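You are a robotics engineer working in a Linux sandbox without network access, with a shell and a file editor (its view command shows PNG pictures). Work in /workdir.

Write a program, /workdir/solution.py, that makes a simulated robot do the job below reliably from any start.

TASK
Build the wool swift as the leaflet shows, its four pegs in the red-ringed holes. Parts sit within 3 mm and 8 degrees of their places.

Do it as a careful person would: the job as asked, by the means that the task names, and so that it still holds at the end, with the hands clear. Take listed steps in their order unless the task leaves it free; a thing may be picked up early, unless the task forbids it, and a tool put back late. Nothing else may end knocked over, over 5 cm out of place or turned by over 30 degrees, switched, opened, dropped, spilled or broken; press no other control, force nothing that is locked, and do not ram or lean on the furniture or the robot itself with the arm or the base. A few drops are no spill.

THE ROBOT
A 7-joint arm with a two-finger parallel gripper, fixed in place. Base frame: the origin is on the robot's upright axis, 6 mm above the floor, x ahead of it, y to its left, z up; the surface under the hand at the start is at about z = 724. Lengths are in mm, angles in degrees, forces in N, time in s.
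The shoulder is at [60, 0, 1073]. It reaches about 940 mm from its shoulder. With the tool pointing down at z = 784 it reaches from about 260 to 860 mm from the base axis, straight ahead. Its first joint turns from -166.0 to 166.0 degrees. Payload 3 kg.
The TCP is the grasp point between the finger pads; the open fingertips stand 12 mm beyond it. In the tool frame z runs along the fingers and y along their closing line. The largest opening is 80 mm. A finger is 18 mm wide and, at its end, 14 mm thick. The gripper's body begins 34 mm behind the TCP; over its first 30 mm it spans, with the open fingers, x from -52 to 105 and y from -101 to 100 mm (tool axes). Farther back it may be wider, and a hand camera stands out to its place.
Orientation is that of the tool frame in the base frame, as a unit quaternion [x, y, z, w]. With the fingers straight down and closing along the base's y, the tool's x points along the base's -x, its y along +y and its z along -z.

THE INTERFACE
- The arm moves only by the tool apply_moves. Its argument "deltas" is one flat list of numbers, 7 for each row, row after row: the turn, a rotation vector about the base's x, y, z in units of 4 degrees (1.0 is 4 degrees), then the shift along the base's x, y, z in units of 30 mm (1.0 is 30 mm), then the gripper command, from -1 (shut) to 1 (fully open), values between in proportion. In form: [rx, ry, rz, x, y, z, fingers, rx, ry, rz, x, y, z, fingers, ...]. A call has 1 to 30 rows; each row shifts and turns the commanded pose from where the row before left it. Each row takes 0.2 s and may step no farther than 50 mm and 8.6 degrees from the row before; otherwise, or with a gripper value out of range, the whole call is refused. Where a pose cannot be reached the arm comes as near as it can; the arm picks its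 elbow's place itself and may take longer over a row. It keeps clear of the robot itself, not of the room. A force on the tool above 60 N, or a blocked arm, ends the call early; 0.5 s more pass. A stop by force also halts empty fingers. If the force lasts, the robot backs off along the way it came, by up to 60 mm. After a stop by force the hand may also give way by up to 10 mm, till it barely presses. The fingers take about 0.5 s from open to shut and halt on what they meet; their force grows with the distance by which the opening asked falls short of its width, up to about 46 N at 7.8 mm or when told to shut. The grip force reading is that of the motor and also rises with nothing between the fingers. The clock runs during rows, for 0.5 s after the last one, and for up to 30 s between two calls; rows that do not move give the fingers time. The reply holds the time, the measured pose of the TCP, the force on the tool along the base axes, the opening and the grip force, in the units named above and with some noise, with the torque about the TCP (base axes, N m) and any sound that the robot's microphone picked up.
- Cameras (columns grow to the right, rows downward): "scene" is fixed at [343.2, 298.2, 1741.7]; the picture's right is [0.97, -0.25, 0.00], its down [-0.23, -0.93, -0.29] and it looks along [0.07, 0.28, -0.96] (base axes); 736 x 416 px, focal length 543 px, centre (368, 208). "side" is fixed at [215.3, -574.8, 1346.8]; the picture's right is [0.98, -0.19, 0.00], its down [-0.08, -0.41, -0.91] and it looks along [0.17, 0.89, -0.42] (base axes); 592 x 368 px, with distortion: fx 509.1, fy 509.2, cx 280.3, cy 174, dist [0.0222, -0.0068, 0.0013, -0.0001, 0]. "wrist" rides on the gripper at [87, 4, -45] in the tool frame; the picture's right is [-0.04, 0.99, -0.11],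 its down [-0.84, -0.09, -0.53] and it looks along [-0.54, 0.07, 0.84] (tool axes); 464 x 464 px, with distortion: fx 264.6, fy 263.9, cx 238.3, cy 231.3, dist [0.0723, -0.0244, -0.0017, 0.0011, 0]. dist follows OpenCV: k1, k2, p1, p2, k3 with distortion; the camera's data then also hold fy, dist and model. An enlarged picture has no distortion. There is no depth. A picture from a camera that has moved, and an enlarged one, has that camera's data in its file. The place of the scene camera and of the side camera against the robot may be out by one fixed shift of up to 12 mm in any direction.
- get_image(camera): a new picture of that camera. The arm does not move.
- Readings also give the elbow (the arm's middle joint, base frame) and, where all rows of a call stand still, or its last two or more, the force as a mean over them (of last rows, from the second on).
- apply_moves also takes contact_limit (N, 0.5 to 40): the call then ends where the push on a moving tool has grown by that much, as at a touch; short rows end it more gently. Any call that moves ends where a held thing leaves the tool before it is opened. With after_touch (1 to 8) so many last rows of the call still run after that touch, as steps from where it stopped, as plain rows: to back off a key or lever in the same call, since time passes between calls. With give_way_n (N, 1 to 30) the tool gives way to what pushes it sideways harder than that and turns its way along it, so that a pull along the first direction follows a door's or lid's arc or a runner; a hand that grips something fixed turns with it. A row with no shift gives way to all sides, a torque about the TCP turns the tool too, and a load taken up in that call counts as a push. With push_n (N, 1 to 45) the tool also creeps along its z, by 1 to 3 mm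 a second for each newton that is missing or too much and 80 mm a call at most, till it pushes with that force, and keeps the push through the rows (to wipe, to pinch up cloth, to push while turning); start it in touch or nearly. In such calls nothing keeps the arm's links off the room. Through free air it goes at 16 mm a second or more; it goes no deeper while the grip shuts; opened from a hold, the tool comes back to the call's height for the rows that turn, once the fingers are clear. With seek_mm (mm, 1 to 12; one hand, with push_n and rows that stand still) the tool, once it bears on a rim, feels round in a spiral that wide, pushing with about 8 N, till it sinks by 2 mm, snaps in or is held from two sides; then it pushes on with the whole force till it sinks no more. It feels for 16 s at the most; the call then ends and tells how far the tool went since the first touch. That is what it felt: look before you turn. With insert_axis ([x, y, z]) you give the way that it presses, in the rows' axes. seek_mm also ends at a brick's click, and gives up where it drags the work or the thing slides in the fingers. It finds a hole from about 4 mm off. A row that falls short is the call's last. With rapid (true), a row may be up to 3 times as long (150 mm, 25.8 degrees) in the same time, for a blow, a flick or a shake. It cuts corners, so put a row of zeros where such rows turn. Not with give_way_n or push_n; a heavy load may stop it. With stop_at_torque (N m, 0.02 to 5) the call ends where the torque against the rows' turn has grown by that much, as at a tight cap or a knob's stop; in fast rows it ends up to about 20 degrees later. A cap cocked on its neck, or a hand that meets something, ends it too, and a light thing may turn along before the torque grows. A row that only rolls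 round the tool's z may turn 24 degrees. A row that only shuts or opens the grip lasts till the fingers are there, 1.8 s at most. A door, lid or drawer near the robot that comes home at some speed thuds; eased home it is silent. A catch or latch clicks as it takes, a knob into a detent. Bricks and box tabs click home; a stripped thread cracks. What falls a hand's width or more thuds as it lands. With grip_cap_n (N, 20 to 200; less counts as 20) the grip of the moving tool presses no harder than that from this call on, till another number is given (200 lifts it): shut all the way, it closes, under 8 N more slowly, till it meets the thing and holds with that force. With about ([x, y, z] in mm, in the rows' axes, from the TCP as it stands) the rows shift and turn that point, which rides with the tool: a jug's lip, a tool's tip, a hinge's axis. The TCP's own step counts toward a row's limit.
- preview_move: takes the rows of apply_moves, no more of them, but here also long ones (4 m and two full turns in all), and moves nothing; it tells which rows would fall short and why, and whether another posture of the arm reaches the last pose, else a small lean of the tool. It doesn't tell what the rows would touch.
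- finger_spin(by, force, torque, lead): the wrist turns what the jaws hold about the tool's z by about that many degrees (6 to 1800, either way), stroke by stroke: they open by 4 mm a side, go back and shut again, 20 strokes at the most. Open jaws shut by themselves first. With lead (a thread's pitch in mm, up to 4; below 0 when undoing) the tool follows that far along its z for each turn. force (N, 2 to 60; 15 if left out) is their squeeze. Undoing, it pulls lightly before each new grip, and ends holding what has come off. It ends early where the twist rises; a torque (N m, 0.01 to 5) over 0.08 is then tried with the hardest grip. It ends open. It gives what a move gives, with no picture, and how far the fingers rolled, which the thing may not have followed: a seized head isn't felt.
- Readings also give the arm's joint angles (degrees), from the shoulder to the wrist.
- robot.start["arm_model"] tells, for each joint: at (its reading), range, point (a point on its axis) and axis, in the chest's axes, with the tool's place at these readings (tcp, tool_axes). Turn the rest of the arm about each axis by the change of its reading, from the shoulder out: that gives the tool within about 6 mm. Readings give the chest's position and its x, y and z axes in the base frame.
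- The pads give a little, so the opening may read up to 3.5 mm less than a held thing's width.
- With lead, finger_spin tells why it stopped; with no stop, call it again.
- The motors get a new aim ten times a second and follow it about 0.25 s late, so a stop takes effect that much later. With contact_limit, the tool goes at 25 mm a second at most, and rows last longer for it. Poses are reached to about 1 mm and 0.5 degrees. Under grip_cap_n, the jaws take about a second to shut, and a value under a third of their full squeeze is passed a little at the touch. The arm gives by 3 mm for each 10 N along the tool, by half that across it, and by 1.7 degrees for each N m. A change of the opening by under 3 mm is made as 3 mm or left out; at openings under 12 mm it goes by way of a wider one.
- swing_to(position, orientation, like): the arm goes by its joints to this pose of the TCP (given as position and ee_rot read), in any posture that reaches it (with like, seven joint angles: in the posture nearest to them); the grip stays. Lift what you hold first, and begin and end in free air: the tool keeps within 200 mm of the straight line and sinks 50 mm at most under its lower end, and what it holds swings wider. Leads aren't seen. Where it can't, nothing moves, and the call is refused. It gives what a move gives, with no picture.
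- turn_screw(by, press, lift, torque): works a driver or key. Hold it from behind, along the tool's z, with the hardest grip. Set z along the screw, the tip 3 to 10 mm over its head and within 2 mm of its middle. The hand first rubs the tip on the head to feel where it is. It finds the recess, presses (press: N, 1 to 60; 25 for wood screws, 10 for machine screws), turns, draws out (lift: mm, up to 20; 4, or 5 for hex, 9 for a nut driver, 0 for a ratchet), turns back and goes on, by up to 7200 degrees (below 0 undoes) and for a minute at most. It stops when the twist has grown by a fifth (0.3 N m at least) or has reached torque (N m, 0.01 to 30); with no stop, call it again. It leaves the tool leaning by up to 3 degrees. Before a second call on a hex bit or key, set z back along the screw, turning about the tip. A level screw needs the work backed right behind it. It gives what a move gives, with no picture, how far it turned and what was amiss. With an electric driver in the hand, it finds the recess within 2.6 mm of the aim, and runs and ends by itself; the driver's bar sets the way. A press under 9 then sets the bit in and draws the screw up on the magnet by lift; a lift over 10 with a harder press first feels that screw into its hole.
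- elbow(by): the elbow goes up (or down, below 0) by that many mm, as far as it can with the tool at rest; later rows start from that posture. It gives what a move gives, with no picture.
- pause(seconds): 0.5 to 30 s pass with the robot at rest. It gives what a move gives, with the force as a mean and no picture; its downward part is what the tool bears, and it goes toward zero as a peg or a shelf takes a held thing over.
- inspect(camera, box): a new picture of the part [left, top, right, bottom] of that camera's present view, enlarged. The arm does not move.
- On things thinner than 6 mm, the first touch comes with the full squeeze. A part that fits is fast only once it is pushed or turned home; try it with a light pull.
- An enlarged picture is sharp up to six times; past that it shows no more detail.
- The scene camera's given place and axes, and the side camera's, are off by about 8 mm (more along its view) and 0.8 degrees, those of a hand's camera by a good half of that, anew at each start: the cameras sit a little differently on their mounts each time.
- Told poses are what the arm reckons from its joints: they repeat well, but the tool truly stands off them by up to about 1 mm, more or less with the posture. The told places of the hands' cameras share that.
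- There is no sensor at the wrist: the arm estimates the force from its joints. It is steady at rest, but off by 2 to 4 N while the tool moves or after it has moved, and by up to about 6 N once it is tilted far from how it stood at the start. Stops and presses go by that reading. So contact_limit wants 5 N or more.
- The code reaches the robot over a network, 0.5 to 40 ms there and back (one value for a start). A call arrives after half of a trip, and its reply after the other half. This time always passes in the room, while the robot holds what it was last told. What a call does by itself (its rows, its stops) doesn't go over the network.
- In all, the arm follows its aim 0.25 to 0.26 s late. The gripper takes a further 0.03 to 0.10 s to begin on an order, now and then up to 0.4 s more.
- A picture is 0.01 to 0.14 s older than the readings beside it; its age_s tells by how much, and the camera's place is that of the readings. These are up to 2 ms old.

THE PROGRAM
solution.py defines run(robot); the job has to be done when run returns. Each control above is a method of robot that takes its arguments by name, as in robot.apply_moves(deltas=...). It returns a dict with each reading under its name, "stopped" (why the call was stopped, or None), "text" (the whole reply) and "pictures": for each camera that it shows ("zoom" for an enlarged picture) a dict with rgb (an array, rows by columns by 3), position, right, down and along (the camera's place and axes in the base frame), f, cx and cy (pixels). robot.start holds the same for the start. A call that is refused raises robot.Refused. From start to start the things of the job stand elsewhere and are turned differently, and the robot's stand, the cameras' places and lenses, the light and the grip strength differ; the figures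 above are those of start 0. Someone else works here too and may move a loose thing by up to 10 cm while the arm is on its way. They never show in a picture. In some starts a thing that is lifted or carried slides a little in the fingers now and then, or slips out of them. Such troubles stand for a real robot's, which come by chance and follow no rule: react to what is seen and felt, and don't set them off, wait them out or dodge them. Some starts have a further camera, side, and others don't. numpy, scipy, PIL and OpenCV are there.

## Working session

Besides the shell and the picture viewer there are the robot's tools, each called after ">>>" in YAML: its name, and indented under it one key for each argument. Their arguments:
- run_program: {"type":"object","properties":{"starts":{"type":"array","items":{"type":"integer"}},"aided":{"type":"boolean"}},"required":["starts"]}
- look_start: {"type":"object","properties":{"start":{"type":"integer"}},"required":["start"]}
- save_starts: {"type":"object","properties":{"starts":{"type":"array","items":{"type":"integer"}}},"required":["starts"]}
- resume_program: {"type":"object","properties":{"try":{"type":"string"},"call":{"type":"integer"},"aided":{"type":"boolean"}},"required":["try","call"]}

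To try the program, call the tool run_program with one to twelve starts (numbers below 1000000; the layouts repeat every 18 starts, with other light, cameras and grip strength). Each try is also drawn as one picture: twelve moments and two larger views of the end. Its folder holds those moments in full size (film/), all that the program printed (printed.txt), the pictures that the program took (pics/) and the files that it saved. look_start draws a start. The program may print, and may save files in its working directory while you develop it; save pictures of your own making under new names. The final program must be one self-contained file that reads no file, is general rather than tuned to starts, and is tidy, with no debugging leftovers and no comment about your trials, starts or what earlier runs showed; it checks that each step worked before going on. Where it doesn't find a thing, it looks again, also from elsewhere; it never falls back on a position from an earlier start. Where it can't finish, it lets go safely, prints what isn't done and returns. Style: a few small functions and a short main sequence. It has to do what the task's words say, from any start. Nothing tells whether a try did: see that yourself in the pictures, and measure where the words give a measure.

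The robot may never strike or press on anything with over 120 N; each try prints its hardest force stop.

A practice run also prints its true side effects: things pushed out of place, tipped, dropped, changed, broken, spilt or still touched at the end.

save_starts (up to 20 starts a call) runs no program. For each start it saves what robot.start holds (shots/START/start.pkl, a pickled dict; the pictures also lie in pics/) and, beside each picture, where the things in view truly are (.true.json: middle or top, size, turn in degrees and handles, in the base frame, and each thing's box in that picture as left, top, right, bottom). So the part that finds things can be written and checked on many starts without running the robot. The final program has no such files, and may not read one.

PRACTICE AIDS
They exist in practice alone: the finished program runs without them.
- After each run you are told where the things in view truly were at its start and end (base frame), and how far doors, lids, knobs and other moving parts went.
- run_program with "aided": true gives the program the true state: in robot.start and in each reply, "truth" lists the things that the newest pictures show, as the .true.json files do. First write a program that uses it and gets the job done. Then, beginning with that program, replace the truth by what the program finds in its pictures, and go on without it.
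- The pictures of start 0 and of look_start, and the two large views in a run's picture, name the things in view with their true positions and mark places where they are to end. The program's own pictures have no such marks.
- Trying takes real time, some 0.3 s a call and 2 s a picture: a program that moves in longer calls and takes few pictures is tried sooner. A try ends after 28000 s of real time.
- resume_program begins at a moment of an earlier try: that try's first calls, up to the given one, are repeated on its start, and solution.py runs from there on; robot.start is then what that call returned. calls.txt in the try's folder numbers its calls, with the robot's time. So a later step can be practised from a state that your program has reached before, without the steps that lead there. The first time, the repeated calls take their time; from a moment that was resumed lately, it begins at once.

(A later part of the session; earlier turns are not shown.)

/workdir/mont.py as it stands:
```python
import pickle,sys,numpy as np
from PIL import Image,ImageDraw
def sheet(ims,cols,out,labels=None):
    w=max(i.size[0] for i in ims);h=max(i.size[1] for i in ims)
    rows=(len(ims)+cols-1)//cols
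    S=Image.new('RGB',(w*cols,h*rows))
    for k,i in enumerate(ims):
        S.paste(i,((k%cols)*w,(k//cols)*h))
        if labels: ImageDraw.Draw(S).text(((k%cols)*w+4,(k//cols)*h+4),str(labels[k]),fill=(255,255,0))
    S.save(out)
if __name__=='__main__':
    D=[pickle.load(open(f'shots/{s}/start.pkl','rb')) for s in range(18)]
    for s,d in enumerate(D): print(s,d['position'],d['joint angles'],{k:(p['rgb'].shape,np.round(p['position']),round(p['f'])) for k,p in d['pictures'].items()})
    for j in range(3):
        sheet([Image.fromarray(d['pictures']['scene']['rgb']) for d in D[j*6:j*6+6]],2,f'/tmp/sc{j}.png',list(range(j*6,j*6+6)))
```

```bash
cd /workdir && cat src/f_work.py dev.py; cat sm.sh lg.sh
```

```text
# ---------------------------------------------------------------- taking parts

SEEN = 0.45


def sight(bench, thing, tool):
    """Looks at a loose part from above its grasp and notes just where it is."""
    bench.travel(bench.stand(tool.moved((110 if thing.shape in LATHS else 60) * Z)))
    bench.hand.grip(80)
    view = bench.look(thing.points(), 25)
    seen = fit([view], thing, [3, 3, 0.2, 0, 0, 1 if thing.shape in LATHS else 0])
    bench.forget(thing)
    if seen.support < SEEN:
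        raise Setback(f"the {thing.shape.name} is not where it was")
    bench.loose.append(seen)
    return seen


def regard_held(hand):
    """Sees how the part lies in the fingers: about as it did, unless it has clearly slid."""
    points = hand.pose(hand.held.points())
    view = hand.look(points[apart(points, hand.pose(35 * X)) < 70])
    fingers, thing = view.screens
    seen = fit([view], thing, [2, 0.5, 1.5, 0.3, 1, 0.3] if thing.shape in LATHS else [1.5, 0.5, 1.5, 0.3, 0.3, 0])
    if seen.support < 0.8:
        slid = best_fit([view], [thing.at(thing.pose.moved(-drop * Z)) for drop in (0, 8, 16)],
                        [6, 0.5, 4, 0.5, 6, 0.5] if thing.shape in LATHS else [5, 3, 4, 3, 5, 0])
        seen = slid if slid.support > seen.support + 0.08 else seen
    if seen.support < SEEN:
        raise Setback(f"the {thing.shape.name} cannot be made out in the fingers")
    hand.held = seen.at(fingers.pose.inv() @ seen.pose)


def take(bench, goal):
    """Picks up the part that is to go to the goal."""
    hand = bench.hand
    thing = sight(bench, *plan_step(bench, bench.loose, bench.built, goal)[1:])
    cost, tool = plan_grasp(bench, thing, bench.loose, bench.built, goal)
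    if cost >= IMPOSSIBLE:
        bench.forget(thing)
        raise Setback(f"there is no room to take and fit the {thing.shape.name}")
    hand.grip(opening_for(thing))
    bench.travel(tool.lifted_to(thing.top[2] + 18))
    bench.forget(thing)
    hand.move(tool, 4, contact_limit=10)
    hand.grip(0)
    if abs(hand.width + 1 - thing.shape.width * thing.size) > 3:
        hand.grip(opening_for(thing))
        hand.move(tool.moved(40 * Z), 10)
        raise Setback(f"the fingers missed the {thing.shape.name}")
    pose = thing.pose if thing.shape in LATHS else level(thing.pose.p, hand.pose.yaw)
    inside = hand.pose.inv() @ pose
    hand.held, bench.home = replace(thing, pose=inside.moved(-inside.p[1] * Y), sunk=-1.0), thing
    hand.move(tool.moved(30 * Z), 6, contact_limit=20)


# ---------------------------------------------------------------- fitting parts

ENTRY = {BASE_BAR: 2, CROSS_BAR: 20, SPINDLE: 17, DISC: 51, LOWER_ARM: 31, UPPER_ARM: 31, PEG: TENON}
BEARERS = ((), (0,), (0, 1), (0, 1), (0, 1), (4,), (4,), (4,), (5,), (5,))


def ringed_hole(views, arm, side):
    """The middle of the red-ringed hole at one end of an arm, as a distance along it."""
    def greenness_round(at):
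        ring = arm.points(circle(9, arm.shape.height, side * at))
        tones = [sample(view.green, view.project(ring[None])[0])[0][view.sees(ring, 3, arm.tag)] for view in views]
        return np.concatenate([*tones, [0.0]]).mean()
    return side * min(PEG_HOLES, key=greenness_round)


def refit(bench, views, index):
    """Finds a built lath again in new pictures."""
    thing = bench.built[index]
    seen = fit(views, thing, [3, 3, 0.3, 0.2, 0.2, 1.5])
    if seen.support < SEEN:
        bench.astray = True
        raise Setback(f"the {thing.shape.name} is not where it was put")
    bench.follow(thing, seen)


def spindle_top(bench, views):
    """The spindle has play in its hole and may lean a little."""
    seen = fit(views, bench.built[2], [0.7, 0.7, 0, 2, 2, 0])
    if seen.support < SEEN:
        raise Setback("the spindle cannot be made out")
    return seen.top


def seat(bench, views, index):
    """Where the part of this step belongs, by the pictures of the laths that bear it, and where it enters."""
    for bearer in BEARERS[index]:
        refit(bench, views, bearer)
    bearer, goal = bench.built[BEARERS[index][0]], swift_at(bench.built[0].pose, bench.size)[index]
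    if goal.shape is PEG:
        side = np.sign(bearer.pose.inv()(goal.pose.p)[0])
        goal = goal.at(bearer.pose @ level(bench.size * np.array([ringed_hole(views, bearer, side), 0, 18 - TENON])))
    elif goal.shape is UPPER_ARM:
        goal = goal.at(bearer.pose @ level([0, 0, 0], 90))
    if goal.shape in (DISC, LOWER_ARM):
        return goal, spindle_top(bench, views) - goal.pose.p
    return goal, ENTRY[goal.shape] * bench.size * Z


def from_both_sides(bench, tool, point, half):
    views = []
    for side in (-65, 65):
        bench.travel(bench.stand(tool.stepped([-20, side, 0, 0, 0, 0])))
        views.append(bench.look(point, half))
    return views


def tool_for(bench, goal):
    """The tool pose that puts the held part at the goal."""
    return easiest(bench.hand, goal, bench.hand.held.pose.inv(), bench.tops(), bench.tops(bench.loose))[1]


def lower(bench, goal, entry):
    """Lowers the held part to the goal and lets go; `entry` leads from the goal to where the part enters."""
    hand = bench.hand
    bench.travel(bench.stand(tool_for(bench, goal).moved(entry + 16 * Z)))
    regard_held(hand)
    tool = tool_for(bench, goal)
    hand.move(tool.moved(entry + 4 * Z), 10)
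    hand.push(tool.moved(-(0 if goal.shape is PEG else 1.5) * Z), 2, contact_limit=7)
    if hand.pose.p[2] > tool.p[2] + 2.5:
        hand.move(hand.pose.lifted_to(tool.p[2] + entry[2] + 16), 5)
        raise Setback(f"the {goal.shape.name} did not go in")
    placed, hand.held = hand.held.at(level(goal.pose.p, (hand.pose @ hand.held.pose).yaw)), None
    hand.grip(opening_for(goal))
    hand.move(hand.pose.moved(40 * Z), 8)
    return placed


def misfit(seen, goal):
    """How far a part is from its place, in mm or in half degrees."""
    turned_by = abs(wrap(seen.pose.yaw - goal.pose.yaw, 180)) if seen.shape in LATHS else 0
    return max(np.linalg.norm(seen.pose.p - goal.pose.p), seen.pose.tilt / 2, turned_by / 2)


def check_part(bench, views, index):
    """Sees whether a built part sits in its place; if not, it counts as loose again, with all that came later."""
    for bearer in BEARERS[index]:
        refit(bench, views, bearer)
    thing = bench.built[index]
    seen = fit(views, thing, [2, 2, 2, 1.5, 1.5, 1.5 if thing.shape in LATHS else 0])
    if seen.support < SEEN or (index and misfit(seen, thing) > 2.5):
        bench.built = bench.built[:index]
        bench.loose += [seen] if seen.support >= SEEN else []
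        raise Setback(f"the {thing.shape.name} does not sit in its place")
    if not index:
        bench.follow(thing, seen)


def fit_in(bench, goal):
    """Looks at the held part's seat, lowers the part into it, and looks whether it sits right."""
    index, entry = len(bench.built), ENTRY[goal.shape] * bench.size * Z
    regard_held(bench.hand)
    if index:
        tool = tool_for(bench, goal).moved(entry + 20 * Z)
        goal, entry = seat(bench, from_both_sides(bench, tool, goal.pose.p + entry / 2, 55), index)
    bench.built.append(lower(bench, goal, entry))
    bench.hand.grip(80)
    check_part(bench, from_both_sides(bench, bench.hand.pose.moved(40 * Z), (goal.top + goal.pose.p) / 2, 80), index)


def find_swift(bench):
    """Looks for what is built so far from high up, after it was not where it had been."""
    key = [thing for thing in bench.built if thing.shape in LATHS][-1]
    views = bench.look_from(key.top, [(spin, (0, side, 280), 350) for spin, side in ((-40, 90), (40, -90))])
    points = grid(key.pose.p, 400, 4, key.top[2] - 8)
    strips = find_strips(greenness(views, points) < WOOD_TONE, points, key.shape.length * key.size, key.shape.width * key.size + 3, 5)
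    key = replace(key, shape=replace(key.shape, rims=key.shape.rims[1:]))
    guesses = [key.at(level(strip.p, key.pose.yaw + wrap(strip.yaw - key.pose.yaw, 180)).lifted_to(key.pose.p[2]))
               for strip in strips if apart(strip.p, key.pose.p) < 130 and abs(wrap(strip.yaw - key.pose.yaw, 180)) < 45]
    seen = best_fit(views, [key, *guesses], [8, 5, 0, 0, 0, 2])
    if seen.support < SEEN:
        raise Setback("what was built is not to be found")
    bench.follow(key, seen)
    bench.astray = False


def add_part(bench):
    """Does the next step of the leaflet."""
    if bench.astray:
        find_swift(bench)
    if bench.missing():
        take_stock(bench)
    if bench.missing():
        raise Setback("not found: " + ", ".join(shape.name for shape in bench.missing()))
    if not bench.built and not bench.hand.held:
        bench.site = choose_site(bench)
        bench.built = [thing for thing in bench.loose if thing.pose is bench.site]
        bench.loose = [thing for thing in bench.loose if thing.pose is not bench.site]
    goal = swift_at(bench.built[0].pose if bench.built else bench.site, bench.size)[len(bench.built)]
    if not bench.hand.held:
        take(bench, goal)
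    fit_in(bench, goal)
"""dev wrapper: records all calls and replies; draws fits"""
import sys,pickle,os,time,traceback,numpy as np
sys.path.insert(0,'/workdir')
import sol
from dbg import *
np.set_printoptions(precision=2,suppress=True,linewidth=200)
KNOWN={'time_s','position','ee_rot','force','ft_torque','width','gripper_force','joint angles','elbow','chest position','chest axes',"joints allow a turn about the tool's z of",'truth','mean force'}
KEEP=[]
class Rec:
    def __init__(s,robot):
        s.r=robot; s.start=robot.start; s.Refused=robot.Refused; s.n=0; s.truth=robot.start.get('truth'); s.cmd=np.array(robot.start['position'])
    def __getattr__(s,name):
        def call(**k):
            a=getattr(s.r,name)(**k); s.n+=1
            if a.get('truth'): s.truth=a['truth']
            if name=='apply_moves':
                s.cmd=s.cmd+np.reshape(k['deltas'],(-1,7))[:,3:6].sum(0)*30
                if a['stopped']: s.cmd=np.array(a['position'])
            if name not in('inspect','get_image'):
                o={x:y for x,y in k.items() if x!='deltas'}; a_st=(a['stopped'] or '')[:70]
                print(f"      [{s.n}] t={a.get('time_s')} {name[:5]} {o or ''} n={len(k.get('deltas',[]))//7} p={a.get('position')} e={np.round(a['position']-s.cmd,1)} F={a.get('force')} w={a.get('width')} j={np.round(a.get('joint angles',[])).astype(int).tolist()}",('STOP '+a_st) if a_st else '', [l[:200] for l in a['text'].split('\n') if l.split(':')[0] not in KNOWN and not (a_st and l.startswith(a_st))] or '')
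            return a
        return call
def desc(t): return f"{t.shape.name} p={t.pose.p} yaw={t.pose.yaw:.1f} tilt={t.pose.tilt:.1f} sup={t.support:.2f}"
def slim(v):
    return dict(rgb=v.rgb,position=v.told.p,right=v.told.R[:,0],down=v.told.R[:,1],along=v.told.R[:,2],f=v.f,cx=v.centre[0]+.5,cy=v.centre[1]+.5,fix=v.fix.copy(),screens=[pack(t) for t in v.screens],n=v.n)
def pack(t):
    KEEP.append(t.tag)
    return (t.shape.name if t.shape in sol.PARTS else t.shape.solids,t.pose.p,t.pose.R,t.size,t.sunk,t.support,id(t.tag))
def unpack(d):
    sh=next(s for s in sol.PARTS if s.name==d[0]) if isinstance(d[0],str) else sol.Shape('gripper',d[0])
    return sol.Thing(sh,sol.Pose(d[1],d[2]),*d[3:6],TAGS.setdefault(d[6],object()) if len(d)>6 else object())
def fat(d,fix=None):
    v=sol.View(d,d['fix'] if fix is None else fix,[unpack(t) for t in d['screens']]); v.n=d['n']; return v
def state(b):
    d=dict(b.__dict__); h=d.pop('hand'); d['loose']=[pack(t) for t in b.loose]; d['built']=[pack(t) for t in b.built]; d['home']=b.home and pack(b.home); d['site']=b.site and (b.site.p,b.site.R)
    d['_hand']=(h.fix.copy(),h.opening,h.held and pack(h.held)); return d
def restore(b,d):
    d=dict(d); fix,op,held=d.pop('_hand'); b.__dict__.update(d); b.loose=[unpack(t) for t in d['loose']]; b.built=[unpack(t) for t in d['built']]
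    b.home=d.get('home') and unpack(d['home']); b.site=d.get('site') and sol.Pose(*d['site'])
    b.hand.fix[:]=fix; b.hand.opening=op; b.hand.held=held and unpack(held)
TAGS={}
LOG=dict(views={},fits=[],states=[])
def instrument(rec):
    look0=sol.Hand.look
    def look(self,*a,**k):
        v=look0(self,*a,**k); v.n=rec.n; LOG['views'][v.n]=slim(v); return v
    sol.Hand.look=look
    fit0=sol.fit
    def fit(views,thing,spread):
        r=fit0(views,thing,spread); who=sys._getframe(1).f_code.co_name
        if who in('<genexpr>','best_fit'): who=sys._getframe(3).f_code.co_name if who=='<genexpr>' and sys._getframe(2).f_code.co_name=='best_fit' else who
        if who!='calibrate' and sys._getframe(2).f_code.co_name!='calibrate':
            LOG['fits'].append((who,[v.n for v in views],[[pack(t) for t in v.screens] for v in views],pack(thing),list(spread),pack(r)))
            ch=thing.pose.inv()@r.pose
            print(f"   fit#{len(LOG['fits'])-1} {who} {[v.n for v in views]} {desc(r)} d={ch.p} {sol.rotvec(ch.R)}")
        return r
    sol.fit=fit
    co0=sol.calibrate
    def calibrate(views,thing):
        r=co0(views,thing); print('   CAL',desc(r),'size',round(r.size,4),'fix',views[0].fix); return r
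    sol.calibrate=calibrate
    mf0=sol.misfit
    def misfit(a,b):
        r=mf0(a,b); print('      misfit',round(r,2)); return r
    sol.misfit=misfit
def save(): pickle.dump(LOG,open('log.pkl','wb'))

def drive(robot,resume=None,steps=10,tries=6):
    rec=Rec(robot); instrument(rec)
    if resume:
        import glob
        L=pickle.load(open(glob.glob(f'/workdir/runs/{resume[0]}*/log.pkl')[0],'rb')); rec.n=resume[1]
        rec.start={**L['start'],**{k:v for k,v in robot.start.items() if k!='pictures'}}
    LOG['start']={k:v for k,v in rec.start.items() if k!='truth'} if not resume else L['start']
    if resume:
        now=rec.start; rec.start=L['start']; hand=sol.Hand(rec); hand.note(now); hand.aim=hand.pose
    else: hand=sol.Hand(rec)
    b=sol.Bench(hand)
    if resume: restore(b,dict(L['states'])[resume[1]])
    cs=sol.choose_site
    def choose_site(bench):
        LOG['states'].append((rec.n,state(b))); t0=time.time(); r=cs(bench); print('SITE',r.p,r.yaw,sol.site_worry(bench,r,np.inf),time.time()-t0)
        plan_picture(sol,b,sol.swift_at(r,b.size)).save('plan.png'); return r
    sol.choose_site=choose_site
    while len(b.built)<steps and tries:
        print(f'== call {rec.n}: step {len(b.built)} {sol.PARTS[len(b.built)].name}'); LOG['states'].append((rec.n,state(b)))
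        try: sol.add_part(b)
        except sol.Setback as e: print('SETBACK',e); tries-=1
        except Exception: traceback.print_exc(file=sys.stdout); break
        if 0: print('   truth',[(t['name'][6:],t['centre'],t['yaw'],t['tilt']) for t in rec.truth])
    LOG['states'].append((rec.n,state(b))); save(); print('END built',len(b.built),'cpu',time.process_time())
#!/bin/bash
# summary of runs: sm.sh 014
for d in /workdir/runs/$1*; do echo "## $(basename $d): $(grep -c . $d/calls.txt) calls; $(grep 'CAL' $d/printed.txt | sed 's/.*sup=/sup=/' | tr '\n' ' ') $(grep SITE $d/printed.txt | cut -c1-70| tr '\n' ' ')"; echo "   misfit: $(grep misfit $d/printed.txt | awk '{printf "%s ",$2}')"; grep -E 'SETBACK|Error|Traceback|END' $d/printed.txt | cut -c1-150 | uniq -c | sed 's/^ */   /'; done
#!/bin/bash
# lg.sh RUN from to : log lines between two call numbers
f=$(ls /workdir/runs/$1/log.txt /workdir/runs/$1/printed.txt 2>/dev/null | head -1)
awk -v a=$2 -v b=$3 'match($0,/^      \[[0-9]+\]/){n=substr($0,8,RLENGTH-8)+0} n>=a&&n<=b' $f | sed -E 's/ e=\[[^]]*\]//; s/ +/ /g; s/stopped in row/row/; s/the force on the tool changed by.*/force/; s/t=[0-9.]+ //' | { if [ -z "$4" ]; then sed 's/ j=\[[^]]*\]//'; else cat; fi; } | cut -c1-200
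```

```bash
cd /workdir && ls runs | tail -30; ls runs/017_3* ; cat vf.py dbg.py; cat t12.py t13.py; ls pics start0 start0/pics; du -sh runs
```

```text
006_start5
006_start7
007_start6
007_start7
008_start0
008_start5
009_start0
009_start14
010_start0
011_start0
012_start0
013_start0
014_start14
014_start4
014_start5
014_start7
015_start0
016_start0
017_start1
017_start10
017_start11
017_start12
017_start13
017_start15
017_start16
017_start2
017_start3
017_start6
017_start8
017_start9
# usage: vf.py RUN cols fitindex...   -> /tmp/s.png
import sys,glob; from dev import *
def load(run): return pickle.load(open(glob.glob(f'runs/{run}*/log.pkl')[0],'rb'))
def getfit(L,i):
    who,ns,scr,t0,spread,r=L['fits'][i]; vs=[]
    for n,sc in zip(ns,scr):
        v=fat(L['views'][n]); v.screens=[unpack(t) for t in sc]; vs.append(v)
    return who,vs,unpack(t0),spread,unpack(r)
if __name__=='__main__':
    L=load(sys.argv[1]); ims=[];lab=[]
    for i in sys.argv[3:]:
        if i[0]=='v': ims.append(Image.fromarray(L['views'][int(i[1:])]['rgb'])); lab.append(i); continue
        who,vs,t0,spread,r=getfit(L,int(i))
        for v in vs: ims.append(overlay(sol,v,[r])); lab.append(f"#{i} {who} v{v.n} {r.shape.name} {r.support:.2f}")
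    sheet(ims,int(sys.argv[2]),'/tmp/s.png',lab)
import numpy as np,cv2,pickle
from PIL import Image
from mont import sheet
def overlay(S,view,things,k=1):
    im=cv2.resize(view.rgb,None,fx=k,fy=k,interpolation=cv2.INTER_CUBIC).copy()
    for t in things:
        l,n,r=S.model_edges(view,t)
        for p,rr in zip(view.project(t.points(l))[0],r):
            q=np.rint((p+.5)*k-.5).astype(int); cv2.circle(im,(int(q[0]),int(q[1])),1,(0,255,255) if rr else (255,120,255),-1)
    return Image.fromarray(im)
def plan_picture(S,bench,extra=(),k=0.4):
    W=int(1500*k); im=np.full((W,W,3),255,np.uint8)
    px=lambda p:np.rint(np.c_[(p[:,0]+400)*k,(1150-p[:,1]-(0 if bench.area[:,1].mean()>250 else 400))*k]).astype(np.int32)
    for q in px(bench.edge): cv2.circle(im,tuple(map(int,q)),0,(0,160,0),-1)
    for q,z in zip(px(bench.fixed),bench.fixed[:,2]-bench.z): cv2.circle(im,tuple(map(int,q)),1,(int(min(255,z)),0,int(max(0,255-z))),-1)
    for ts,c in ((bench.parts(),(120,70,0)),(extra,(255,0,255))):
        for t in ts:
            for so in t.shape.solids: cv2.polylines(im,[cv2.convexHull(px(t.points(so)))],True,c,1)
            if t.shape in S.LATHS: cv2.putText(im,t.shape.name[0],tuple(map(int,px(t.points([[100,0,0]]))[0])),0,.5,c,1)
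    for r in (10,780): cv2.circle(im,tuple(map(int,px(np.array([[60,0,0.]]))[0])),int(r*k),(150,150,150),1)
    return Image.fromarray(im)
from vf import *
import glob,os
from multiprocessing import Pool
def one(d):
    run=os.path.basename(d)+'/'; L=pickle.load(open(d+'/log.pkl','rb')); out=[]
    st=next((s for n,s in L['states'] if len(s['loose'])+len(s['built'])==10),None)
    if not st: return out
    truth=[unpack(t) for t in st['loose']+st['built']]
    for i,f in enumerate(L['fits']):
        if f[0]=='find_round_parts' and f[1][0]<120:
            who,vs,t0,sp,r=getfit(L,i)
            foot,h,rad,sunk=sol.ROUND_PARTS[r.shape]
            pts=sol.grid(r.pose.p,rad+8,0.7,r.pose.p[2]+h*r.size)
            sc=[cv2.GaussianBlur(sol.roundness(v,pts,rad*r.size),(0,0),1) for v in vs]; c=len(pts)//2
            per=[s[c-1:c+2,c-1:c+2].max() for s in sc]
            ok=any(t.shape is r.shape and sol.apart(t.pose.p,r.pose.p)<2 for t in truth)
            out.append((r.shape.name,ok,r.support,np.mean(per),min(per),run,i))
    return out
if __name__=='__main__':
    R=sum(Pool(4).map(one,sorted(glob.glob('runs/014*')+glob.glob('runs/017*'))),[])
    for name in ('spindle','peg','spacer disc'):
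        for ok in (True,False):
            a=np.array([r[2:5] for r in R if r[0]==name and r[1]==ok]); s=(a[:,0]+a[:,1])/2
            print(name,ok,len(a),'sup',np.percentile(a[:,0],[0,10,50,90,100]),'round',np.percentile(a[:,1],[0,10,50,90,100]),'mean',np.percentile(s,[0,10,50,90,100]))
from vf import *
import glob,os
from multiprocessing import Pool
def one(d):
    L=pickle.load(open(d+'/log.pkl','rb'))
    class R: start=L['start']
    st=next((s for n,s in L['states'] if len(s['loose'])+len(s['built'])==10),None)
    truth=[unpack(t) for t in st['loose']+st['built']]
    ns=sorted(L['views']); ns=[n for n in ns if n<15 and L['views'][n]['position'][2]>1150]
    b=sol.Bench(sol.Hand(R)); views=[fat(L['views'][n],np.zeros(6)) for n in ns]
    res=[]
    for cal in (0,1):
        if cal:
            b.z,b.size=st['z'],st['size']
            for v in views: v.fix=st['_hand'][0]
        chart=sol.Chart(b,views); out=[]
        for s in sol.rough_laths(b,chart):
            t=min((t for t in truth if t.shape in sol.LATHS),key=lambda t:sol.apart(t.pose.p,s.pose.p)); e=t.pose.inv()(s.pose.p)
            out.append(f"{s.shape.name[-3:]}{'' if s.shape.name[-3:]==t.shape.name[-3:] else '!!!'}({e[0]:.0f},{e[1]:.0f},{sol.wrap(s.pose.yaw-t.pose.yaw,180):.0f})")
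        res.append(' '.join(out))
    return os.path.basename(d),len(ns),round(st['size'],2),*res
if __name__=='__main__':
    for r in Pool(4).map(one,sorted(glob.glob('runs/014*')+glob.glob('runs/017*'))): print(*r,sep=' | ')
pics:

start0:
pics

start0/pics:
000_scene.json
000_scene.png
000_side.json
000_side.png
000_wrist.json
000_wrist.png
405M	runsls: cannot access 'runs/017_3*': No such file or directory
```

View /workdir/start0/pics/000_scene.png

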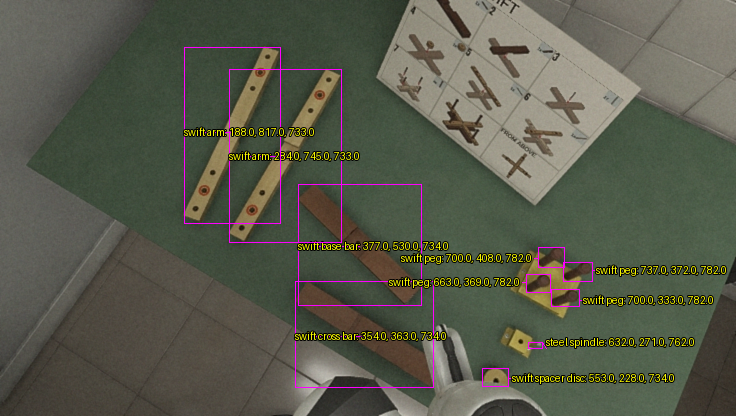

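View /workdir/start0/pics/000_side.png

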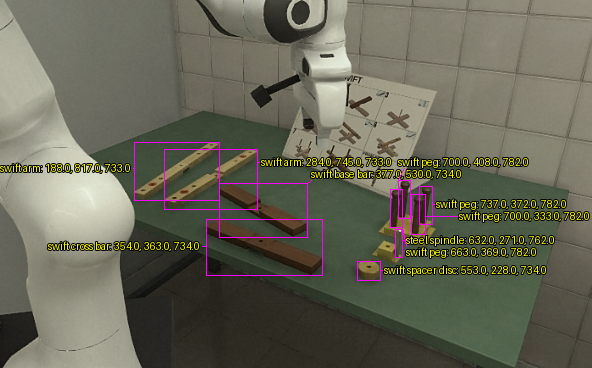

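```bash
cd /workdir && ./sm.sh 017; ls runs/017_start3; grep -n -E 'SETBACK|== call' runs/017_start3/printed.txt
```

```text
## 017_start1: 294 calls; sup=0.95 size 0.9798 fix [ 0.92  2.3   2.65 -0.65  0.2  -0.06]  SITE [350.99 507.   728.56] 128.0967103054612 2.855166781675931 9.7378 
   misfit: 0.49 1.66 1.11 1.86 0.47 1.0 0.87 0.42 1.07 
   1 END built 10 cpu 22.177270891
## 017_start10: 304 calls; sup=0.98 size 1.0145 fix [ 2.4  -4.54  6.03 -0.32 -0.26  0.18]  SITE [260.1 520.  734.6] 59.99999999999999 3.1040157767223278 20.66462 
   misfit: 0.68 0.23 0.41 1.4 0.21 0.81 0.82 0.88 0.34 
   1 END built 10 cpu 24.095184559
## 017_start11: 337 calls; sup=0.99 size 1.0267 fix [-1.93 -7.48  2.97  0.4  -0.2   0.33]  SITE [359.9 400.1 726.9] 89.99999999999999 3.0156777284652065 17.77985 
   misfit: 0.72 0.55 0.79 1.87 0.69 0.26 0.54 0.73 0.57 
   1 SETBACK the lower arm slipped out of the fingers
   1 END built 10 cpu 26.159415355
## 017_start12: 289 calls; sup=0.95 size 0.9314 fix [-2.76  1.67  7.21  0.06 -0.46  0.21]  SITE [380.08 496.67 732.21] 27.348684062199617 2.9217933129348537 13.2 
   misfit: 0.54 0.28 1.02 1.45 0.63 0.65 0.79 0.91 1.33 
   1 END built 10 cpu 20.085578988
## 017_start13: 154 calls; sup=0.13 size 0.9844 fix [-3.12  1.96  0.6   1.25  0.5   0.74] sup=0.93 size 1.0577 fix [-6.35  3.78  5.93  0.14 -0.06 -0.15]  SITE [380.  400.1 731.6] 0.0 4.0015063579207935 22.100080490112305 
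   misfit: 
   1 SETBACK the camera could not be measured on an arm
   2 SETBACK the arm did not get to [517. 204. 770.] (None)
   1 SETBACK the arm did not get to [517. 203. 770.] (None)
   1 SETBACK the arm did not get to [517. 204. 770.] (None)
   1 SETBACK the arm did not get to [517. 203. 770.] (None)
   1 END built 1 cpu 22.100010126
## 017_start15: 356 calls; sup=0.93 size 0.9678 fix [-0.51  0.34 -4.46  0.52 -0.26  0.3 ]  SITE [260.1 580.  725.3] 70.0 3.1442227743234517 4.4129133224487305 
   misfit: 0.79 0.21 0.38 0.88 0.52 0.35 0.57 0.56 0.72 
   1 SETBACK the cross bar slipped out of the fingers
   1 END built 10 cpu 23.968946782
## 017_start16: 312 calls; sup=0.99 size 1.021 fix [7.32 3.1  0.71 0.08 0.5  0.24]  SITE [500.  440.  738.3] 19.999999999999996 3.588083528763954 26.25331 
   misfit: 0.61 0.16 1.2 0.99 0.57 0.73 0.64 0.38 0.92 
   1 END built 10 cpu 24.962953569
## 017_start2: 291 calls; sup=0.98 size 0.9419 fix [-0.19  4.79 -5.47 -0.01 -0.54  0.18]  SITE [432.24 507.61 728.52] 94.3463192757618 2.895060738024976 6.99766 
   misfit: 0.77 0.26 1.3 1.3 1.13 0.33 0.95 0.82 0.88 
   1 END built 10 cpu 19.659762449
## 017_start3: 242 calls; sup=0.95 size 0.994 fix [ 1.32  4.36  9.78 -0.19  0.26  0.32]  SITE [435.81 385.12 724.21] 161.23948984745385 4.485786141760524 19.23 
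   misfit: 1.39 0.37 1.12 
   1 SETBACK the spacer disc slipped out of the fingers
   1 SETBACK the spacer disc has shifted in the fingers
   1 SETBACK the lower arm slipped out of the fingers
   2 SETBACK the cross bar is not where it was put
   1 SETBACK the lower arm did not go in
   1 END built 4 cpu 25.822380893
## 017_start6: 316 calls; sup=0.98 size 0.9895 fix [ 2.14  4.12  2.35 -0.25  0.11 -0.09]  SITE [381.42 515.93 736.67] 48.459385109180694 2.776648064908763 5.991 
   misfit: 0.94 1.01 1.48 0.75 0.76 0.86 0.47 0.79 1.1 
   1 SETBACK not found: spindle
   1 END built 10 cpu 25.3570259
## 017_start8: 314 calls; sup=0.98 size 0.9856 fix [ 3.18 -4.96 -3.37 -0.37  0.07 -0.13]  SITE [260.  500.1 734.1] 150.0 2.4809273043197213 22.106122970581055 SITE [260.31 501.76 733.67] 151.24420687533373 2.3846544562663725 3.46 
   misfit: 0.3 0.29 1.09 1.97 0.84 0.95 1.19 0.88 0.84 
   1 SETBACK the base bar slipped out of the fingers
   1 END built 10 cpu 27.357042803
## 017_start9: 404 calls; sup=0.11 size 0.9774 fix [-0.07  2.51  1.58  1.29 -0.31  0.76] sup=0.94 size 0.9776 fix [-6.41 -0.32  7.69  0.24 -0.24 -0.43]  SITE [580.1   0.  734.9] 150.0 2.984661296180777 8.549916505813599 
   misfit: 0.59 0.68 0.62 1.83 0.31 0.72 0.6 0.34 0.32 
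   1 SETBACK the camera could not be measured on an arm
   1 SETBACK the cross bar slipped out of the fingers
   1 SETBACK not found: spindle, spacer disc
   1 SETBACK the spacer disc has shifted in the fingers
   1 END built 10 cpu 35.555339738
calls.txt
film.png
plan.png
printed.txt
solution.py
1:== call 0: step 0 base bar
116:== call 98: step 2 spindle
147:== call 123: step 3 spacer disc
160:SETBACK the spacer disc slipped out of the fingers
161:== call 135: step 3 spacer disc
192:SETBACK the spacer disc has shifted in the fingers
193:== call 167: step 3 spacer disc
216:== call 183: step 4 lower arm
224:SETBACK the lower arm slipped out of the fingers
225:== call 190: step 4 lower arm
249:SETBACK the cross bar is not where it was put
250:== call 219: step 4 lower arm
259:SETBACK the cross bar is not where it was put
260:== call 228: step 4 lower arm
275:SETBACK the lower arm did not go in
```

```bash
cd /workdir && ls -la runs/*/log.pkl; ./lg.sh 017_start3 120 242 j
```

```text
-rw-r--r-- 1 agent agent  2650589 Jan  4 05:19 runs/008_start0/log.pkl
-rw-r--r-- 1 agent agent  2659670 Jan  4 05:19 runs/008_start5/log.pkl
-rw-r--r-- 1 agent agent 18877703 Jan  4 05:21 runs/009_start0/log.pkl
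-rw-r--r-- 1 agent agent 19527587 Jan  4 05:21 runs/009_start14/log.pkl
-rw-r--r-- 1 agent agent 21108096 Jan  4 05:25 runs/010_start0/log.pkl
-rw-r--r-- 1 agent agent 31476743 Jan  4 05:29 runs/011_start0/log.pkl
-rw-r--r-- 1 agent agent 38621358 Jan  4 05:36 runs/013_start0/log.pkl
-rw-r--r-- 1 agent agent 39913729 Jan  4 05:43 runs/014_start5/log.pkl
-rw-r--r-- 1 agent agent 36772601 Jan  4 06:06 runs/017_start13/log.pkl
 [120] apply n=3 p=[504.0, 383.5, 866.2] F=[0.6, -0.2, -1.4] w=80.0 j=[8, 28, 34, 118, -24, 40, -14] 
 [122] apply n=5 p=[381.6, 426.1, 866.6] F=[-0.6, -0.3, 0.4] w=80.0 j=[14, 21, 38, 130, -22, 35, -3] 
 fit#59 refit [121, 123] base bar p=[435.84 385.46 724.05] yaw=161.2 tilsup=0.99 d=[ 0. 0.04 -0.16] [-0.03 0. 0.18]
 fit#60 refit [121, 123] cross bar p=[435.97 385.13 724.47] yaw=-109.0 tilsup=0.95 d=[0.27 0.22 0.26] [-0.01 0.05 -0.19]
 fit#61 check_part [121, 123] spindle p=[436. 385.48 727.34] yaw=-109.0 tilsup=0.82 d=[-0.34 -0.08 0.14] [ 0.03 -0.01 -0. ]
 misfit 0.37
== call 123: step 3 spacer disc
 [124] apply n=2 p=[381.5, 426.0, 877.5] F=[-0.1, -2.3, -0.9] w=80.0 j=[13, 20, 39, 130, -20, 36, -4] 
 [125] apply n=20 p=[854.4, 213.0, 876.8] F=[-0.7, -1.3, 0.4] w=80.0 j=[-8, 66, 41, 60, -45, 53, -162] 
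 [126] apply n=3 p=[855.1, 213.8, 808.3] F=[0.9, -1.4, -0.5] w=80.0 j=[-6, 72, 38, 57, -46, 48, -162] 
 fit#62 sight [127] spacer disc p=[854.83 212.78 724.87] yaw=0.0 tilsup=0.99 d=[-0.04 -0.4 0.07] [0. 0. 0.]
 [128] apply n=2 p=[855.1, 213.6, 808.2] F=[0.9, -1.5, -0.4] w=56.9 j=[-6, 72, 38, 57, -46, 48, -162] 
 [129] apply n=3 p=[855.3, 212.9, 762.8] F=[1.0, -1.4, -0.1] w=56.9 j=[-4, 78, 37, 52, -47, 46, -163] 
 [130] apply {'contact_limit': 10} n=5 p=[854.7, 213.2, 747.9] F=[-1.2, 0.1, 1.3] w=56.9 j=[-3, 80, 36, 51, -47, 46, -164] 
 [131] apply n=2 p=[854.8, 213.2, 747.9] F=[-1.2, 0.1, 1.2] w=41.4 j=[-3, 80, 36, 51, -47, 46, -164] 
 [132] apply {'contact_limit': 20} n=6 p=[854.8, 212.9, 777.9] F=[0.7, -0.7, -1.0] w=41.4 j=[-5, 75, 37, 54, -46, 47, -163] 
 fit#63 regard_held [133] spacer disc p=[854.9 213.1 754.69] yaw=14.9 tilsup=0.98 d=[-0.02 0.09 0.09] [ 0. 0.05 -0. ]
 [134] apply n=6 p=[854.4, 212.7, 877.8] F=[0.2, -0.9, -1.8] w=41.4 j=[-8, 66, 42, 60, -46, 53, -162] 
 [135] apply n=22 p=[778.4, 249.2, 878.2] F=[1.9, 0.2, 0.4] w=0.0 j=[-8, 53, 38, 80, -43, 51, -126] STOP row 5: the held thing left the tool; the commanded pose is ['heard: thud']
SETBACK the spacer disc slipped out of the fingers
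== call 135: step 3 spacer disc
 [136] apply n=6 p=[778.0, 249.1, 1055.1] F=[0.6, -1.4, -0.4] w=0.0 j=[-9, 42, 44, 72, -35, 68, -133] 
 [137] apply n=2 p=[778.0, 249.0, 1055.1] F=[0.5, -1.4, -0.4] w=79.4 j=[-9, 42, 44, 72, -35, 68, -133] 
 [138] apply n=23 p=[551.6, 170.1, 1195.7] F=[0.6, -1.9, -0.8] w=79.4 j=[-20, -10, 36, 109, 6, 79, -5] 
 [140] apply n=8 p=[573.6, -81.0, 1195.3] F=[-0.2, -0.5, 0.5] w=79.4 j=[-31, -8, 21, 109, 3, 79, -2] 
 [142] apply n=14 p=[414.4, 380.9, 1195.8] F=[0.9, -2.0, 0.7] w=79.4 j=[-11, -13, 52, 109, 10, 80, -8] 
 [144] apply n=8 p=[193.7, 503.0, 1195.3] F=[1.1, -1.6, -0.2] w=79.4 j=[3, -20, 63, 108, 18, 81, -14] 
 [146] apply n=8 p=[-58.6, 506.4, 1195.5] F=[1.2, -1.5, -0.8] w=79.4 j=[27, -22, 65, 108, 20, 82, -16] 
 [148] apply n=24 p=[739.7, 160.9, 933.0] F=[0.2, -1.1, -0.1] w=79.4 j=[-9, 38, 28, 89, -20, 58, 69] 
 [150] apply n=10 p=[745.2, 181.1, 933.1] F=[0.5, -1.8, 1.2] w=79.4 j=[-14, 43, 38, 86, -28, 61, 15] 
 [152] apply n=9 p=[730.7, 195.4, 933.4] F=[1.3, -1.5, 0.0] w=79.4 j=[-20, 45, 48, 88, -36, 63, -39] 
 fit#64 find_round_parts [149, 151, 153] spacer disc p=[785.8 251.78 724.8 ] yaw=0.0 tilsup=0.93 d=[1.1 1.98 0. ] [0. 0. 0.]
 fit#65 find_round_parts [149, 151, 153] spacer disc p=[739.05 148.25 724.8 ] yaw=0.0 tilsup=0.12 d=[-0.85 1.35 0. ] [0. 0. 0.]
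 fit#66 find_round_parts [149, 151, 153] spacer disc p=[693.72 173.73 724.8 ] yaw=0.0 tilsup=0.15 d=[-0.68 3.03 0. ] [0. 0. 0.]
 fit#67 find_round_parts [149, 151, 153] spacer disc p=[733.32 200.01 724.8 ] yaw=0.0 tilsup=0.09 d=[-0.28 -2.19 0. ] [0. 0. 0.]
 [154] apply n=20 p=[785.3, 252.5, 853.0] F=[-0.9, -2.0, 0.7] w=79.4 j=[-11, 70, 56, 62, -55, 72, -171] 
 [155] apply n=2 p=[786.5, 252.1, 824.0] F=[0.3, -1.2, 0.6] w=79.4 j=[-10, 74, 56, 60, -58, 71, -170] 
 fit#68 sight [156] spacer disc p=[786.12 251.6 724.8 ] yaw=0.0 tilsup=0.99 d=[ 0.32 -0.17 0. ] [0. 0. 0.]
 [157] apply n=2 p=[786.5, 252.0, 824.0] F=[0.3, -1.2, 0.6] w=57.3 j=[-10, 74, 56, 61, -58, 71, -170] 
 [158] apply n=3 p=[785.9, 251.4, 762.7] F=[-0.8, -2.4, 1.5] w=57.3 j=[-8, 79, 53, 57, -59, 67, -171] 
 [159] apply {'contact_limit': 10} n=5 p=[786.0, 251.9, 746.8] F=[0.5, -0.9, 1.0] w=57.3 j=[-7, 81, 52, 56, -59, 66, -172] 
 [160] apply n=2 p=[786.1, 251.8, 746.8] F=[0.4, -0.9, 1.0] w=42.6 j=[-7, 81, 52, 56, -59, 66, -172] 
 [161] apply {'contact_limit': 20} n=7 p=[786.0, 251.6, 778.0] F=[0.4, 0.6, -0.9] w=42.6 j=[-9, 78, 53, 58, -57, 67, -171] 
 fit#69 regard_held [162] spacer disc p=[785.94 251.87 755.99] yaw=30.0 tilsup=0.75 d=[-0.08 0.2 0.23] [-0.01 0.05 -0. ]
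 fit#70 regard_held [162] spacer disc p=[785.89 251.86 755.96] yaw=30.0 tilsup=0.75 d=[-0.13 0.22 0.2 ] [0.02 0.14 0. ]
 fit#71 regard_held [162] spacer disc p=[785.88 251.85 755.95] yaw=30.0 tilsup=0.75 d=[-0.14 0.28 8.19] [0.01 0.15 0. ]
 fit#72 regard_held [162] spacer disc p=[778.17 248.09 746.51] yaw=30.0 tilsup=0.17 d=[-8.7 0.87 6.74] [ 2.07 0.66 -0. ]
 [163] apply n=6 p=[786.1, 251.4, 877.7] F=[0.0, -1.5, -0.9] w=42.6 j=[-11, 69, 58, 61, -55, 74, -171] 
 [164] apply n=20 p=[503.6, 383.0, 877.7] F=[1.4, -2.2, -0.2] w=42.6 j=[-9, 35, 52, 117, -38, 46, -5] 
 [165] apply n=3 p=[503.1, 382.8, 835.8] F=[0.4, -2.5, 0.0] w=42.6 j=[-5, 39, 47, 117, -42, 43, -3] 
 [167] apply n=7 p=[381.0, 425.2, 837.1] F=[2.0, -0.6, 0.0] w=41.8 j=[0, 33, 51, 128, -43, 38, 11] 
SETBACK the spacer disc has shifted in the fingers
== call 167: step 3 spacer disc
 fit#73 regard_held [168] spacer disc p=[380.89 425.12 814.84] yaw=-109.1 tilsup=0.75 d=[ 0.17 -0.05 -0.16] [-0.1 -0.05 -0. ]
 fit#74 regard_held [168] spacer disc p=[380.84 425.08 814.86] yaw=-109.1 tilsup=0.76 d=[ 0.22 -0.08 -0.14] [-0.3 -0.15 -0. ]
 fit#75 regard_held [168] spacer disc p=[380.85 425.1 814.85] yaw=-109.1 tilsup=0.76 d=[ 0.21 -0.09 7.85] [-0.3 -0.12 -0. ]
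 fit#76 regard_held [168] spacer disc p=[385.57 432.69 805.17] yaw=-109.1 tilsup=0.20 d=[-8.51 1.89 6.18] [ 0.05 0.8 -0.01]
 [169] apply n=7 p=[503.8, 383.3, 836.3] F=[-0.8, -1.6, -0.8] w=41.4 j=[-5, 39, 47, 117, -42, 43, -3] 
 [171] apply n=7 p=[380.6, 425.3, 836.9] F=[-1.2, -2.4, 0.3] w=41.4 j=[0, 33, 51, 128, -43, 38, 11] 
 fit#77 refit [170, 172] base bar p=[435.12 385.96 724.18] yaw=161.1 tilsup=0.95 d=[ 1.06 -0.5 -0.03] [-0. 0.02 0.16]
 fit#78 refit [170, 172] cross bar p=[435.89 385.76 724.46] yaw=-109.0 tilsup=0.95 d=[-0.06 0.79 0.25] [-0. 0.03 -0.17]
 fit#79 spindle_top [170, 172] spindle p=[435.76 386.03 727.2 ] yaw=-109.0 tilsup=0.82 d=[-0.22 -0.21 -0. ] [0.07 0.03 0. ]
 [173] apply n=4 p=[435.4, 386.5, 833.1] F=[-0.7, -0.4, 0.4] w=41.4 j=[-5, 34, 49, 127, -43, 38, 4] 
 fit#80 regard_held [174] spacer disc p=[435.25 385.98 808.09] yaw=-108.7 tilsup=0.80 d=[ 0.02 -0.02 -2.66] [-0.06 -0.01 -0. ]
 [175] apply n=2 p=[435.6, 385.9, 823.6] F=[-1.1, -1.4, -1.3] w=41.4 j=[-4, 35, 48, 126, -44, 37, 4] 
 [176] apply {'contact_limit': 7} n=30 p=[435.4, 386.5, 769.8] F=[0.1, -1.8, 0.7] w=41.4 j=[1, 42, 41, 124, -51, 34, 9] STOP row 30: force
 [177] apply n=2 p=[435.4, 386.5, 769.8] F=[-0.1, -1.8, 0.8] w=57.3 j=[1, 42, 41, 124, -51, 34, 9] 
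 [178] apply n=7 p=[435.4, 386.3, 809.7] F=[-0.6, -2.4, -1.0] w=57.3 j=[-3, 36, 46, 126, -46, 36, 6] 
 [179] apply n=2 p=[435.4, 386.3, 809.7] F=[-0.7, -2.4, -1.0] w=80.0 j=[-3, 36, 46, 126, -46, 36, 6] 
 [180] apply n=3 p=[503.7, 383.3, 850.2] F=[-1.0, -0.6, 0.4] w=80.0 j=[-6, 37, 48, 117, -40, 44, -4] 
 [182] apply n=5 p=[381.2, 426.1, 849.9] F=[-0.7, -1.6, 1.3] w=80.0 j=[-1, 31, 52, 128, -40, 39, 10] 
 fit#81 refit [181, 183] base bar p=[435.88 385.72 724.1 ] yaw=161.1 tilsup=0.99 d=[-0. 0.04 -0.12] [-0.01 -0.01 0.16]
 fit#82 refit [181, 183] cross bar p=[435.87 385.65 724.21] yaw=-109.0 tilsup=0.99 d=[ 0.07 0.02 -0. ] [-0.01 0.07 -0.15]
 fit#83 check_part [181, 183] spacer disc p=[435.62 386.61 744.61] yaw=-109.2 tilsup=0.99 d=[-0.82 -0.55 0.52] [ 0.19 -0.02 0. ]
 misfit 1.12
== call 183: step 4 lower arm
 [184] apply n=11 p=[167.4, 719.8, 848.8] F=[0.1, -1.5, 0.8] w=80.0 j=[51, 57, 43, 79, -41, 60, 36] 
 fit#84 sight [185] lower arm p=[150.62 681.88 724.48] yaw=64.7 tilsup=0.99 d=[ 0.57 -0.11 0.04] [0. 0. 0.09]
 [186] apply n=2 p=[167.4, 719.8, 848.8] F=[0.1, -1.6, 0.8] w=47.0 j=[51, 57, 43, 79, -41, 60, 36] 
 [187] apply n=4 p=[168.7, 719.5, 760.1] F=[1.1, -2.2, 0.0] w=47.0 j=[53, 66, 39, 76, -45, 54, 38] 
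 [188] apply {'contact_limit': 10} n=7 p=[168.2, 720.1, 738.6] F=[-0.8, -1.8, 2.0] w=47.0 j=[54, 68, 38, 74, -46, 53, 37] 
 [189] apply n=2 p=[168.6, 720.1, 738.6] F=[0.2, -0.5, 0.9] w=33.4 j=[54, 68, 38, 74, -46, 53, 38] 
 [190] apply {'contact_limit': 20} n=7 p=[168.4, 720.0, 767.5] F=[0.1, -1.4, -0.8] w=0.0 j=[54, 65, 39, 76, -45, 54, 38] STOP row 6: the held thing left the tool; the commanded pose is 
SETBACK the lower arm slipped out of the fingers
== call 190: step 4 lower arm
 [191] apply n=9 p=[168.2, 719.6, 1054.4] F=[0.7, -0.8, -0.6] w=0.0 j=[50, 44, 49, 70, -32, 80, 31] 
 [192] apply n=2 p=[168.1, 719.5, 1054.4] F=[0.6, -0.9, -0.7] w=80.0 j=[50, 44, 49, 70, -32, 80, 31] 
 [193] apply n=8 p=[137.6, 514.6, 1194.8] F=[0.0, -1.2, -0.5] w=80.0 j=[12, -18, 61, 109, 16, 81, -12] 
 [195] apply n=8 p=[370.8, 417.4, 1194.7] F=[-2.0, -2.5, 0.3] w=80.0 j=[-1, -12, 49, 109, 9, 80, -7] 
 [197] apply n=8 p=[530.1, 223.1, 1194.6] F=[-1.1, -1.6, -0.2] w=80.0 j=[-14, -10, 37, 109, 6, 79, -5] 
 [199] apply n=8 p=[579.7, -23.5, 1194.6] F=[-0.6, -1.0, 0.1] w=80.0 j=[-26, -8, 21, 109, 3, 78, -2] 
 [201] apply n=23 p=[-114.2, 490.0, 1195.3] F=[0.9, -2.3, -1.3] w=80.0 j=[61, -11, 44, 109, 8, 79, -6] 
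 [203] apply n=11 p=[152.9, 688.1, 1002.6] F=[-1.1, -2.2, -0.8] w=80.0 j=[55, 34, 35, 87, -20, 66, -61] 
 [205] apply n=5 p=[133.7, 696.1, 872.3] F=[-0.3, -1.8, 0.9] w=80.0 j=[59, 44, 31, 90, -26, 53, -56] 
 fit#85 find_laths [204, 206] lower arm p=[150.57 681.78 724.48] yaw=65.0 tilsup=0.98 d=[-6.1 -1.16 -0.32] [ 0. 0. -0.]
 [207] apply n=14 p=[167.6, 720.0, 849.4] F=[-0.4, -1.7, -1.7] w=80.0 j=[71, 48, 14, 81, -13, 52, 23] 
 fit#86 sight [208] lower arm p=[150.91 682.65 724.53] yaw=65.1 tilsup=0.99 d=[0.94 0.07 0.04] [0. 0. 0.09]
 [209] apply n=2 p=[167.9, 720.2, 849.4] F=[0.1, -1.8, -1.1] w=47.0 j=[71, 48, 14, 81, -13, 52, 23] 
 [210] apply n=4 p=[168.0, 720.4, 760.2] F=[-0.5, 0.1, -0.3] w=47.0 j=[72, 58, 12, 78, -14, 46, 24] 
 [211] apply {'contact_limit': 10} n=7 p=[168.6, 720.8, 739.5] F=[0.4, -0.7, 0.6] w=47.0 j=[72, 60, 12, 76, -14, 45, 24] 
 [212] apply n=2 p=[168.7, 721.0, 739.6] F=[-0.2, -4.6, 9.7] w=33.4 j=[72, 60, 12, 76, -14, 45, 24] 
 [213] apply {'contact_limit': 20} n=7 p=[168.7, 721.1, 769.6] F=[1.2, 0.7, -2.8] w=33.4 j=[72, 56, 12, 78, -14, 47, 24] 
 fit#87 regard_held [214] lower arm p=[150.73 682.01 754.37] yaw=65.1 tilsup=0.97 d=[-0.65 -0.25 0.1 ] [ 0.05 -0.12 0.09]
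 [215] apply n=3 p=[168.8, 721.0, 808.6] F=[0.4, -1.4, -1.6] w=33.4 j=[72, 52, 13, 80, -14, 50, 24] 
 [216] apply n=22 p=[473.5, 302.8, 829.9] F=[-0.9, -1.2, 0.1] w=33.4 j=[45, 19, -8, 135, 6, 27, 51] 
 [218] apply n=7 p=[515.3, 425.6, 829.8] F=[1.2, -3.4, -2.0] w=33.4 j=[49, 33, -6, 111, 6, 37, 58] 
 fit#88 refit [217, 219] base bar p=[436.31 385.06 724.26] yaw=161.3 tilsup=0.99 d=[-0.6 0.41 0.05] [0. 0.06 0.31]
 fit#89 refit [217, 219] cross bar p=[436.03 385.17 724.28] yaw=-109.1 tilsup=0.00 d=[-0.01 -0.3 0.07] [-0.03 0.02 -0.44]
SETBACK the cross bar is not where it was put
== call 219: step 4 lower arm
 [220] apply n=11 p=[443.9, 295.3, 1023.8] F=[0.2, 0.2, -0.6] w=33.4 j=[44, -8, -6, 134, -1, 53, 32] 
 [222] apply n=12 p=[346.4, 392.0, 1024.3] F=[0.6, -2.4, -0.4] w=33.4 j=[54, -8, 0, 135, 0, 53, -32] 
 fit#90 find_swift [221, 223] cross bar p=[436.74 386.35 724.21] yaw=-108.9 tilsup=0.93 d=[-1.36 -0. 0. ] [ 0. 0. -0.27]
 fit#91 regard_held [224] lower arm p=[ 343.41 349.51 1006.09] yaw=85.7 tilsup=0.91 d=[ 0.66 -0.02 -2.98] [ 0.06 -2.35 0.07]
 [225] apply n=16 p=[475.9, 304.8, 830.5] F=[-0.5, -1.5, -0.9] w=33.4 j=[51, 20, -14, 133, 14, 29, 44] 
 [227] apply n=7 p=[518.3, 428.4, 830.5] F=[-0.5, -1.9, -3.2] w=33.4 j=[54, 34, -11, 108, 13, 40, 53] 
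 fit#92 refit [226, 228] base bar p=[435.65 385.75 724.54] yaw=161.2 tilsup=0.99 d=[0.84 0.93 0.33] [0. 0.16 0.16]
 fit#93 refit [226, 228] cross bar p=[435.48 385.81 724.21] yaw=-109.5 tilsup=0.00 d=[-0. -0.18 0. ] [-0. 0. -0.68]
SETBACK the cross bar is not where it was put
== call 228: step 4 lower arm
 [229] apply n=11 p=[444.8, 295.5, 1024.8] F=[0.3, -0.5, -1.5] w=33.4 j=[51, -8, -13, 134, -2, 53, 33] 
 [231] apply n=12 p=[346.0, 392.8, 1024.8] F=[0.5, -1.7, -1.0] w=33.4 j=[61, -7, -7, 134, -1, 53, -31] 
 fit#94 find_swift [230, 232] cross bar p=[436.28 386.02 724.21] yaw=-108.9 tilsup=0.88 d=[-0.46 0.51 0. ] [ 0. 0. -0.17]
 fit#95 regard_held [233] lower arm p=[ 342.88 350.49 1006.29] yaw=85.8 tilsup=0.93 d=[-0.01 0. -0.02] [ 0.04 -0.04 0.01]
 [234] apply n=16 p=[475.5, 304.3, 829.9] F=[-0.4, -1.3, -1.5] w=33.4 j=[57, 21, -20, 133, 18, 30, 41] 
 [236] apply n=7 p=[517.9, 427.7, 829.6] F=[-0.6, -0.1, -2.2] w=33.4 j=[58, 35, -16, 108, 18, 41, 50] 
 fit#96 refit [235, 237] base bar p=[437.17 385.85 724.33] yaw=161.0 tilsup=0.99 d=[-0.89 -0.12 0.12] [0. 0.04 0.04]
 fit#97 refit [235, 237] cross bar p=[436.08 386.22 724.21] yaw=-109.4 tilsup=1.00 d=[-0. -1.15 -0. ] [ 0. 0. -0.48]
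 fit#98 spindle_top [235, 237] spindle p=[436.28 386.43 727.2 ] yaw=-109.4 tilsup=0.74 d=[-0.26 0.12 0. ] [ 0.16 -1.79 -0. ]
 [238] apply n=4 p=[477.9, 374.3, 826.3] F=[0.6, 0.3, -0.1] w=33.4 j=[61, 27, -18, 123, 19, 34, 47] 
 fit#99 regard_held [239] lower arm p=[437.11 388.63 810.09] yaw=-19.2 tilsup=0.85 d=[0.02 0.05 0.03] [ 0.06 0.03 -0.03]
 [240] apply n=3 p=[477.9, 374.6, 814.5] F=[-0.2, -0.7, 0.3] w=33.4 j=[60, 28, -18, 123, 20, 32, 47] 
 [241] apply {'contact_limit': 7} n=20 p=[478.0, 374.6, 811.1] F=[-1.7, -1.3, 1.4] w=33.4 j=[60, 29, -17, 123, 21, 32, 46] STOP row 6: force
 [242] apply n=5 p=[477.9, 374.1, 826.5] F=[1.0, -1.7, -2.1] w=33.4 j=[60, 27, -18, 123, 19, 34, 47] 
SETBACK the lower arm did not go in
END built 4 cpu 25.822380893
```

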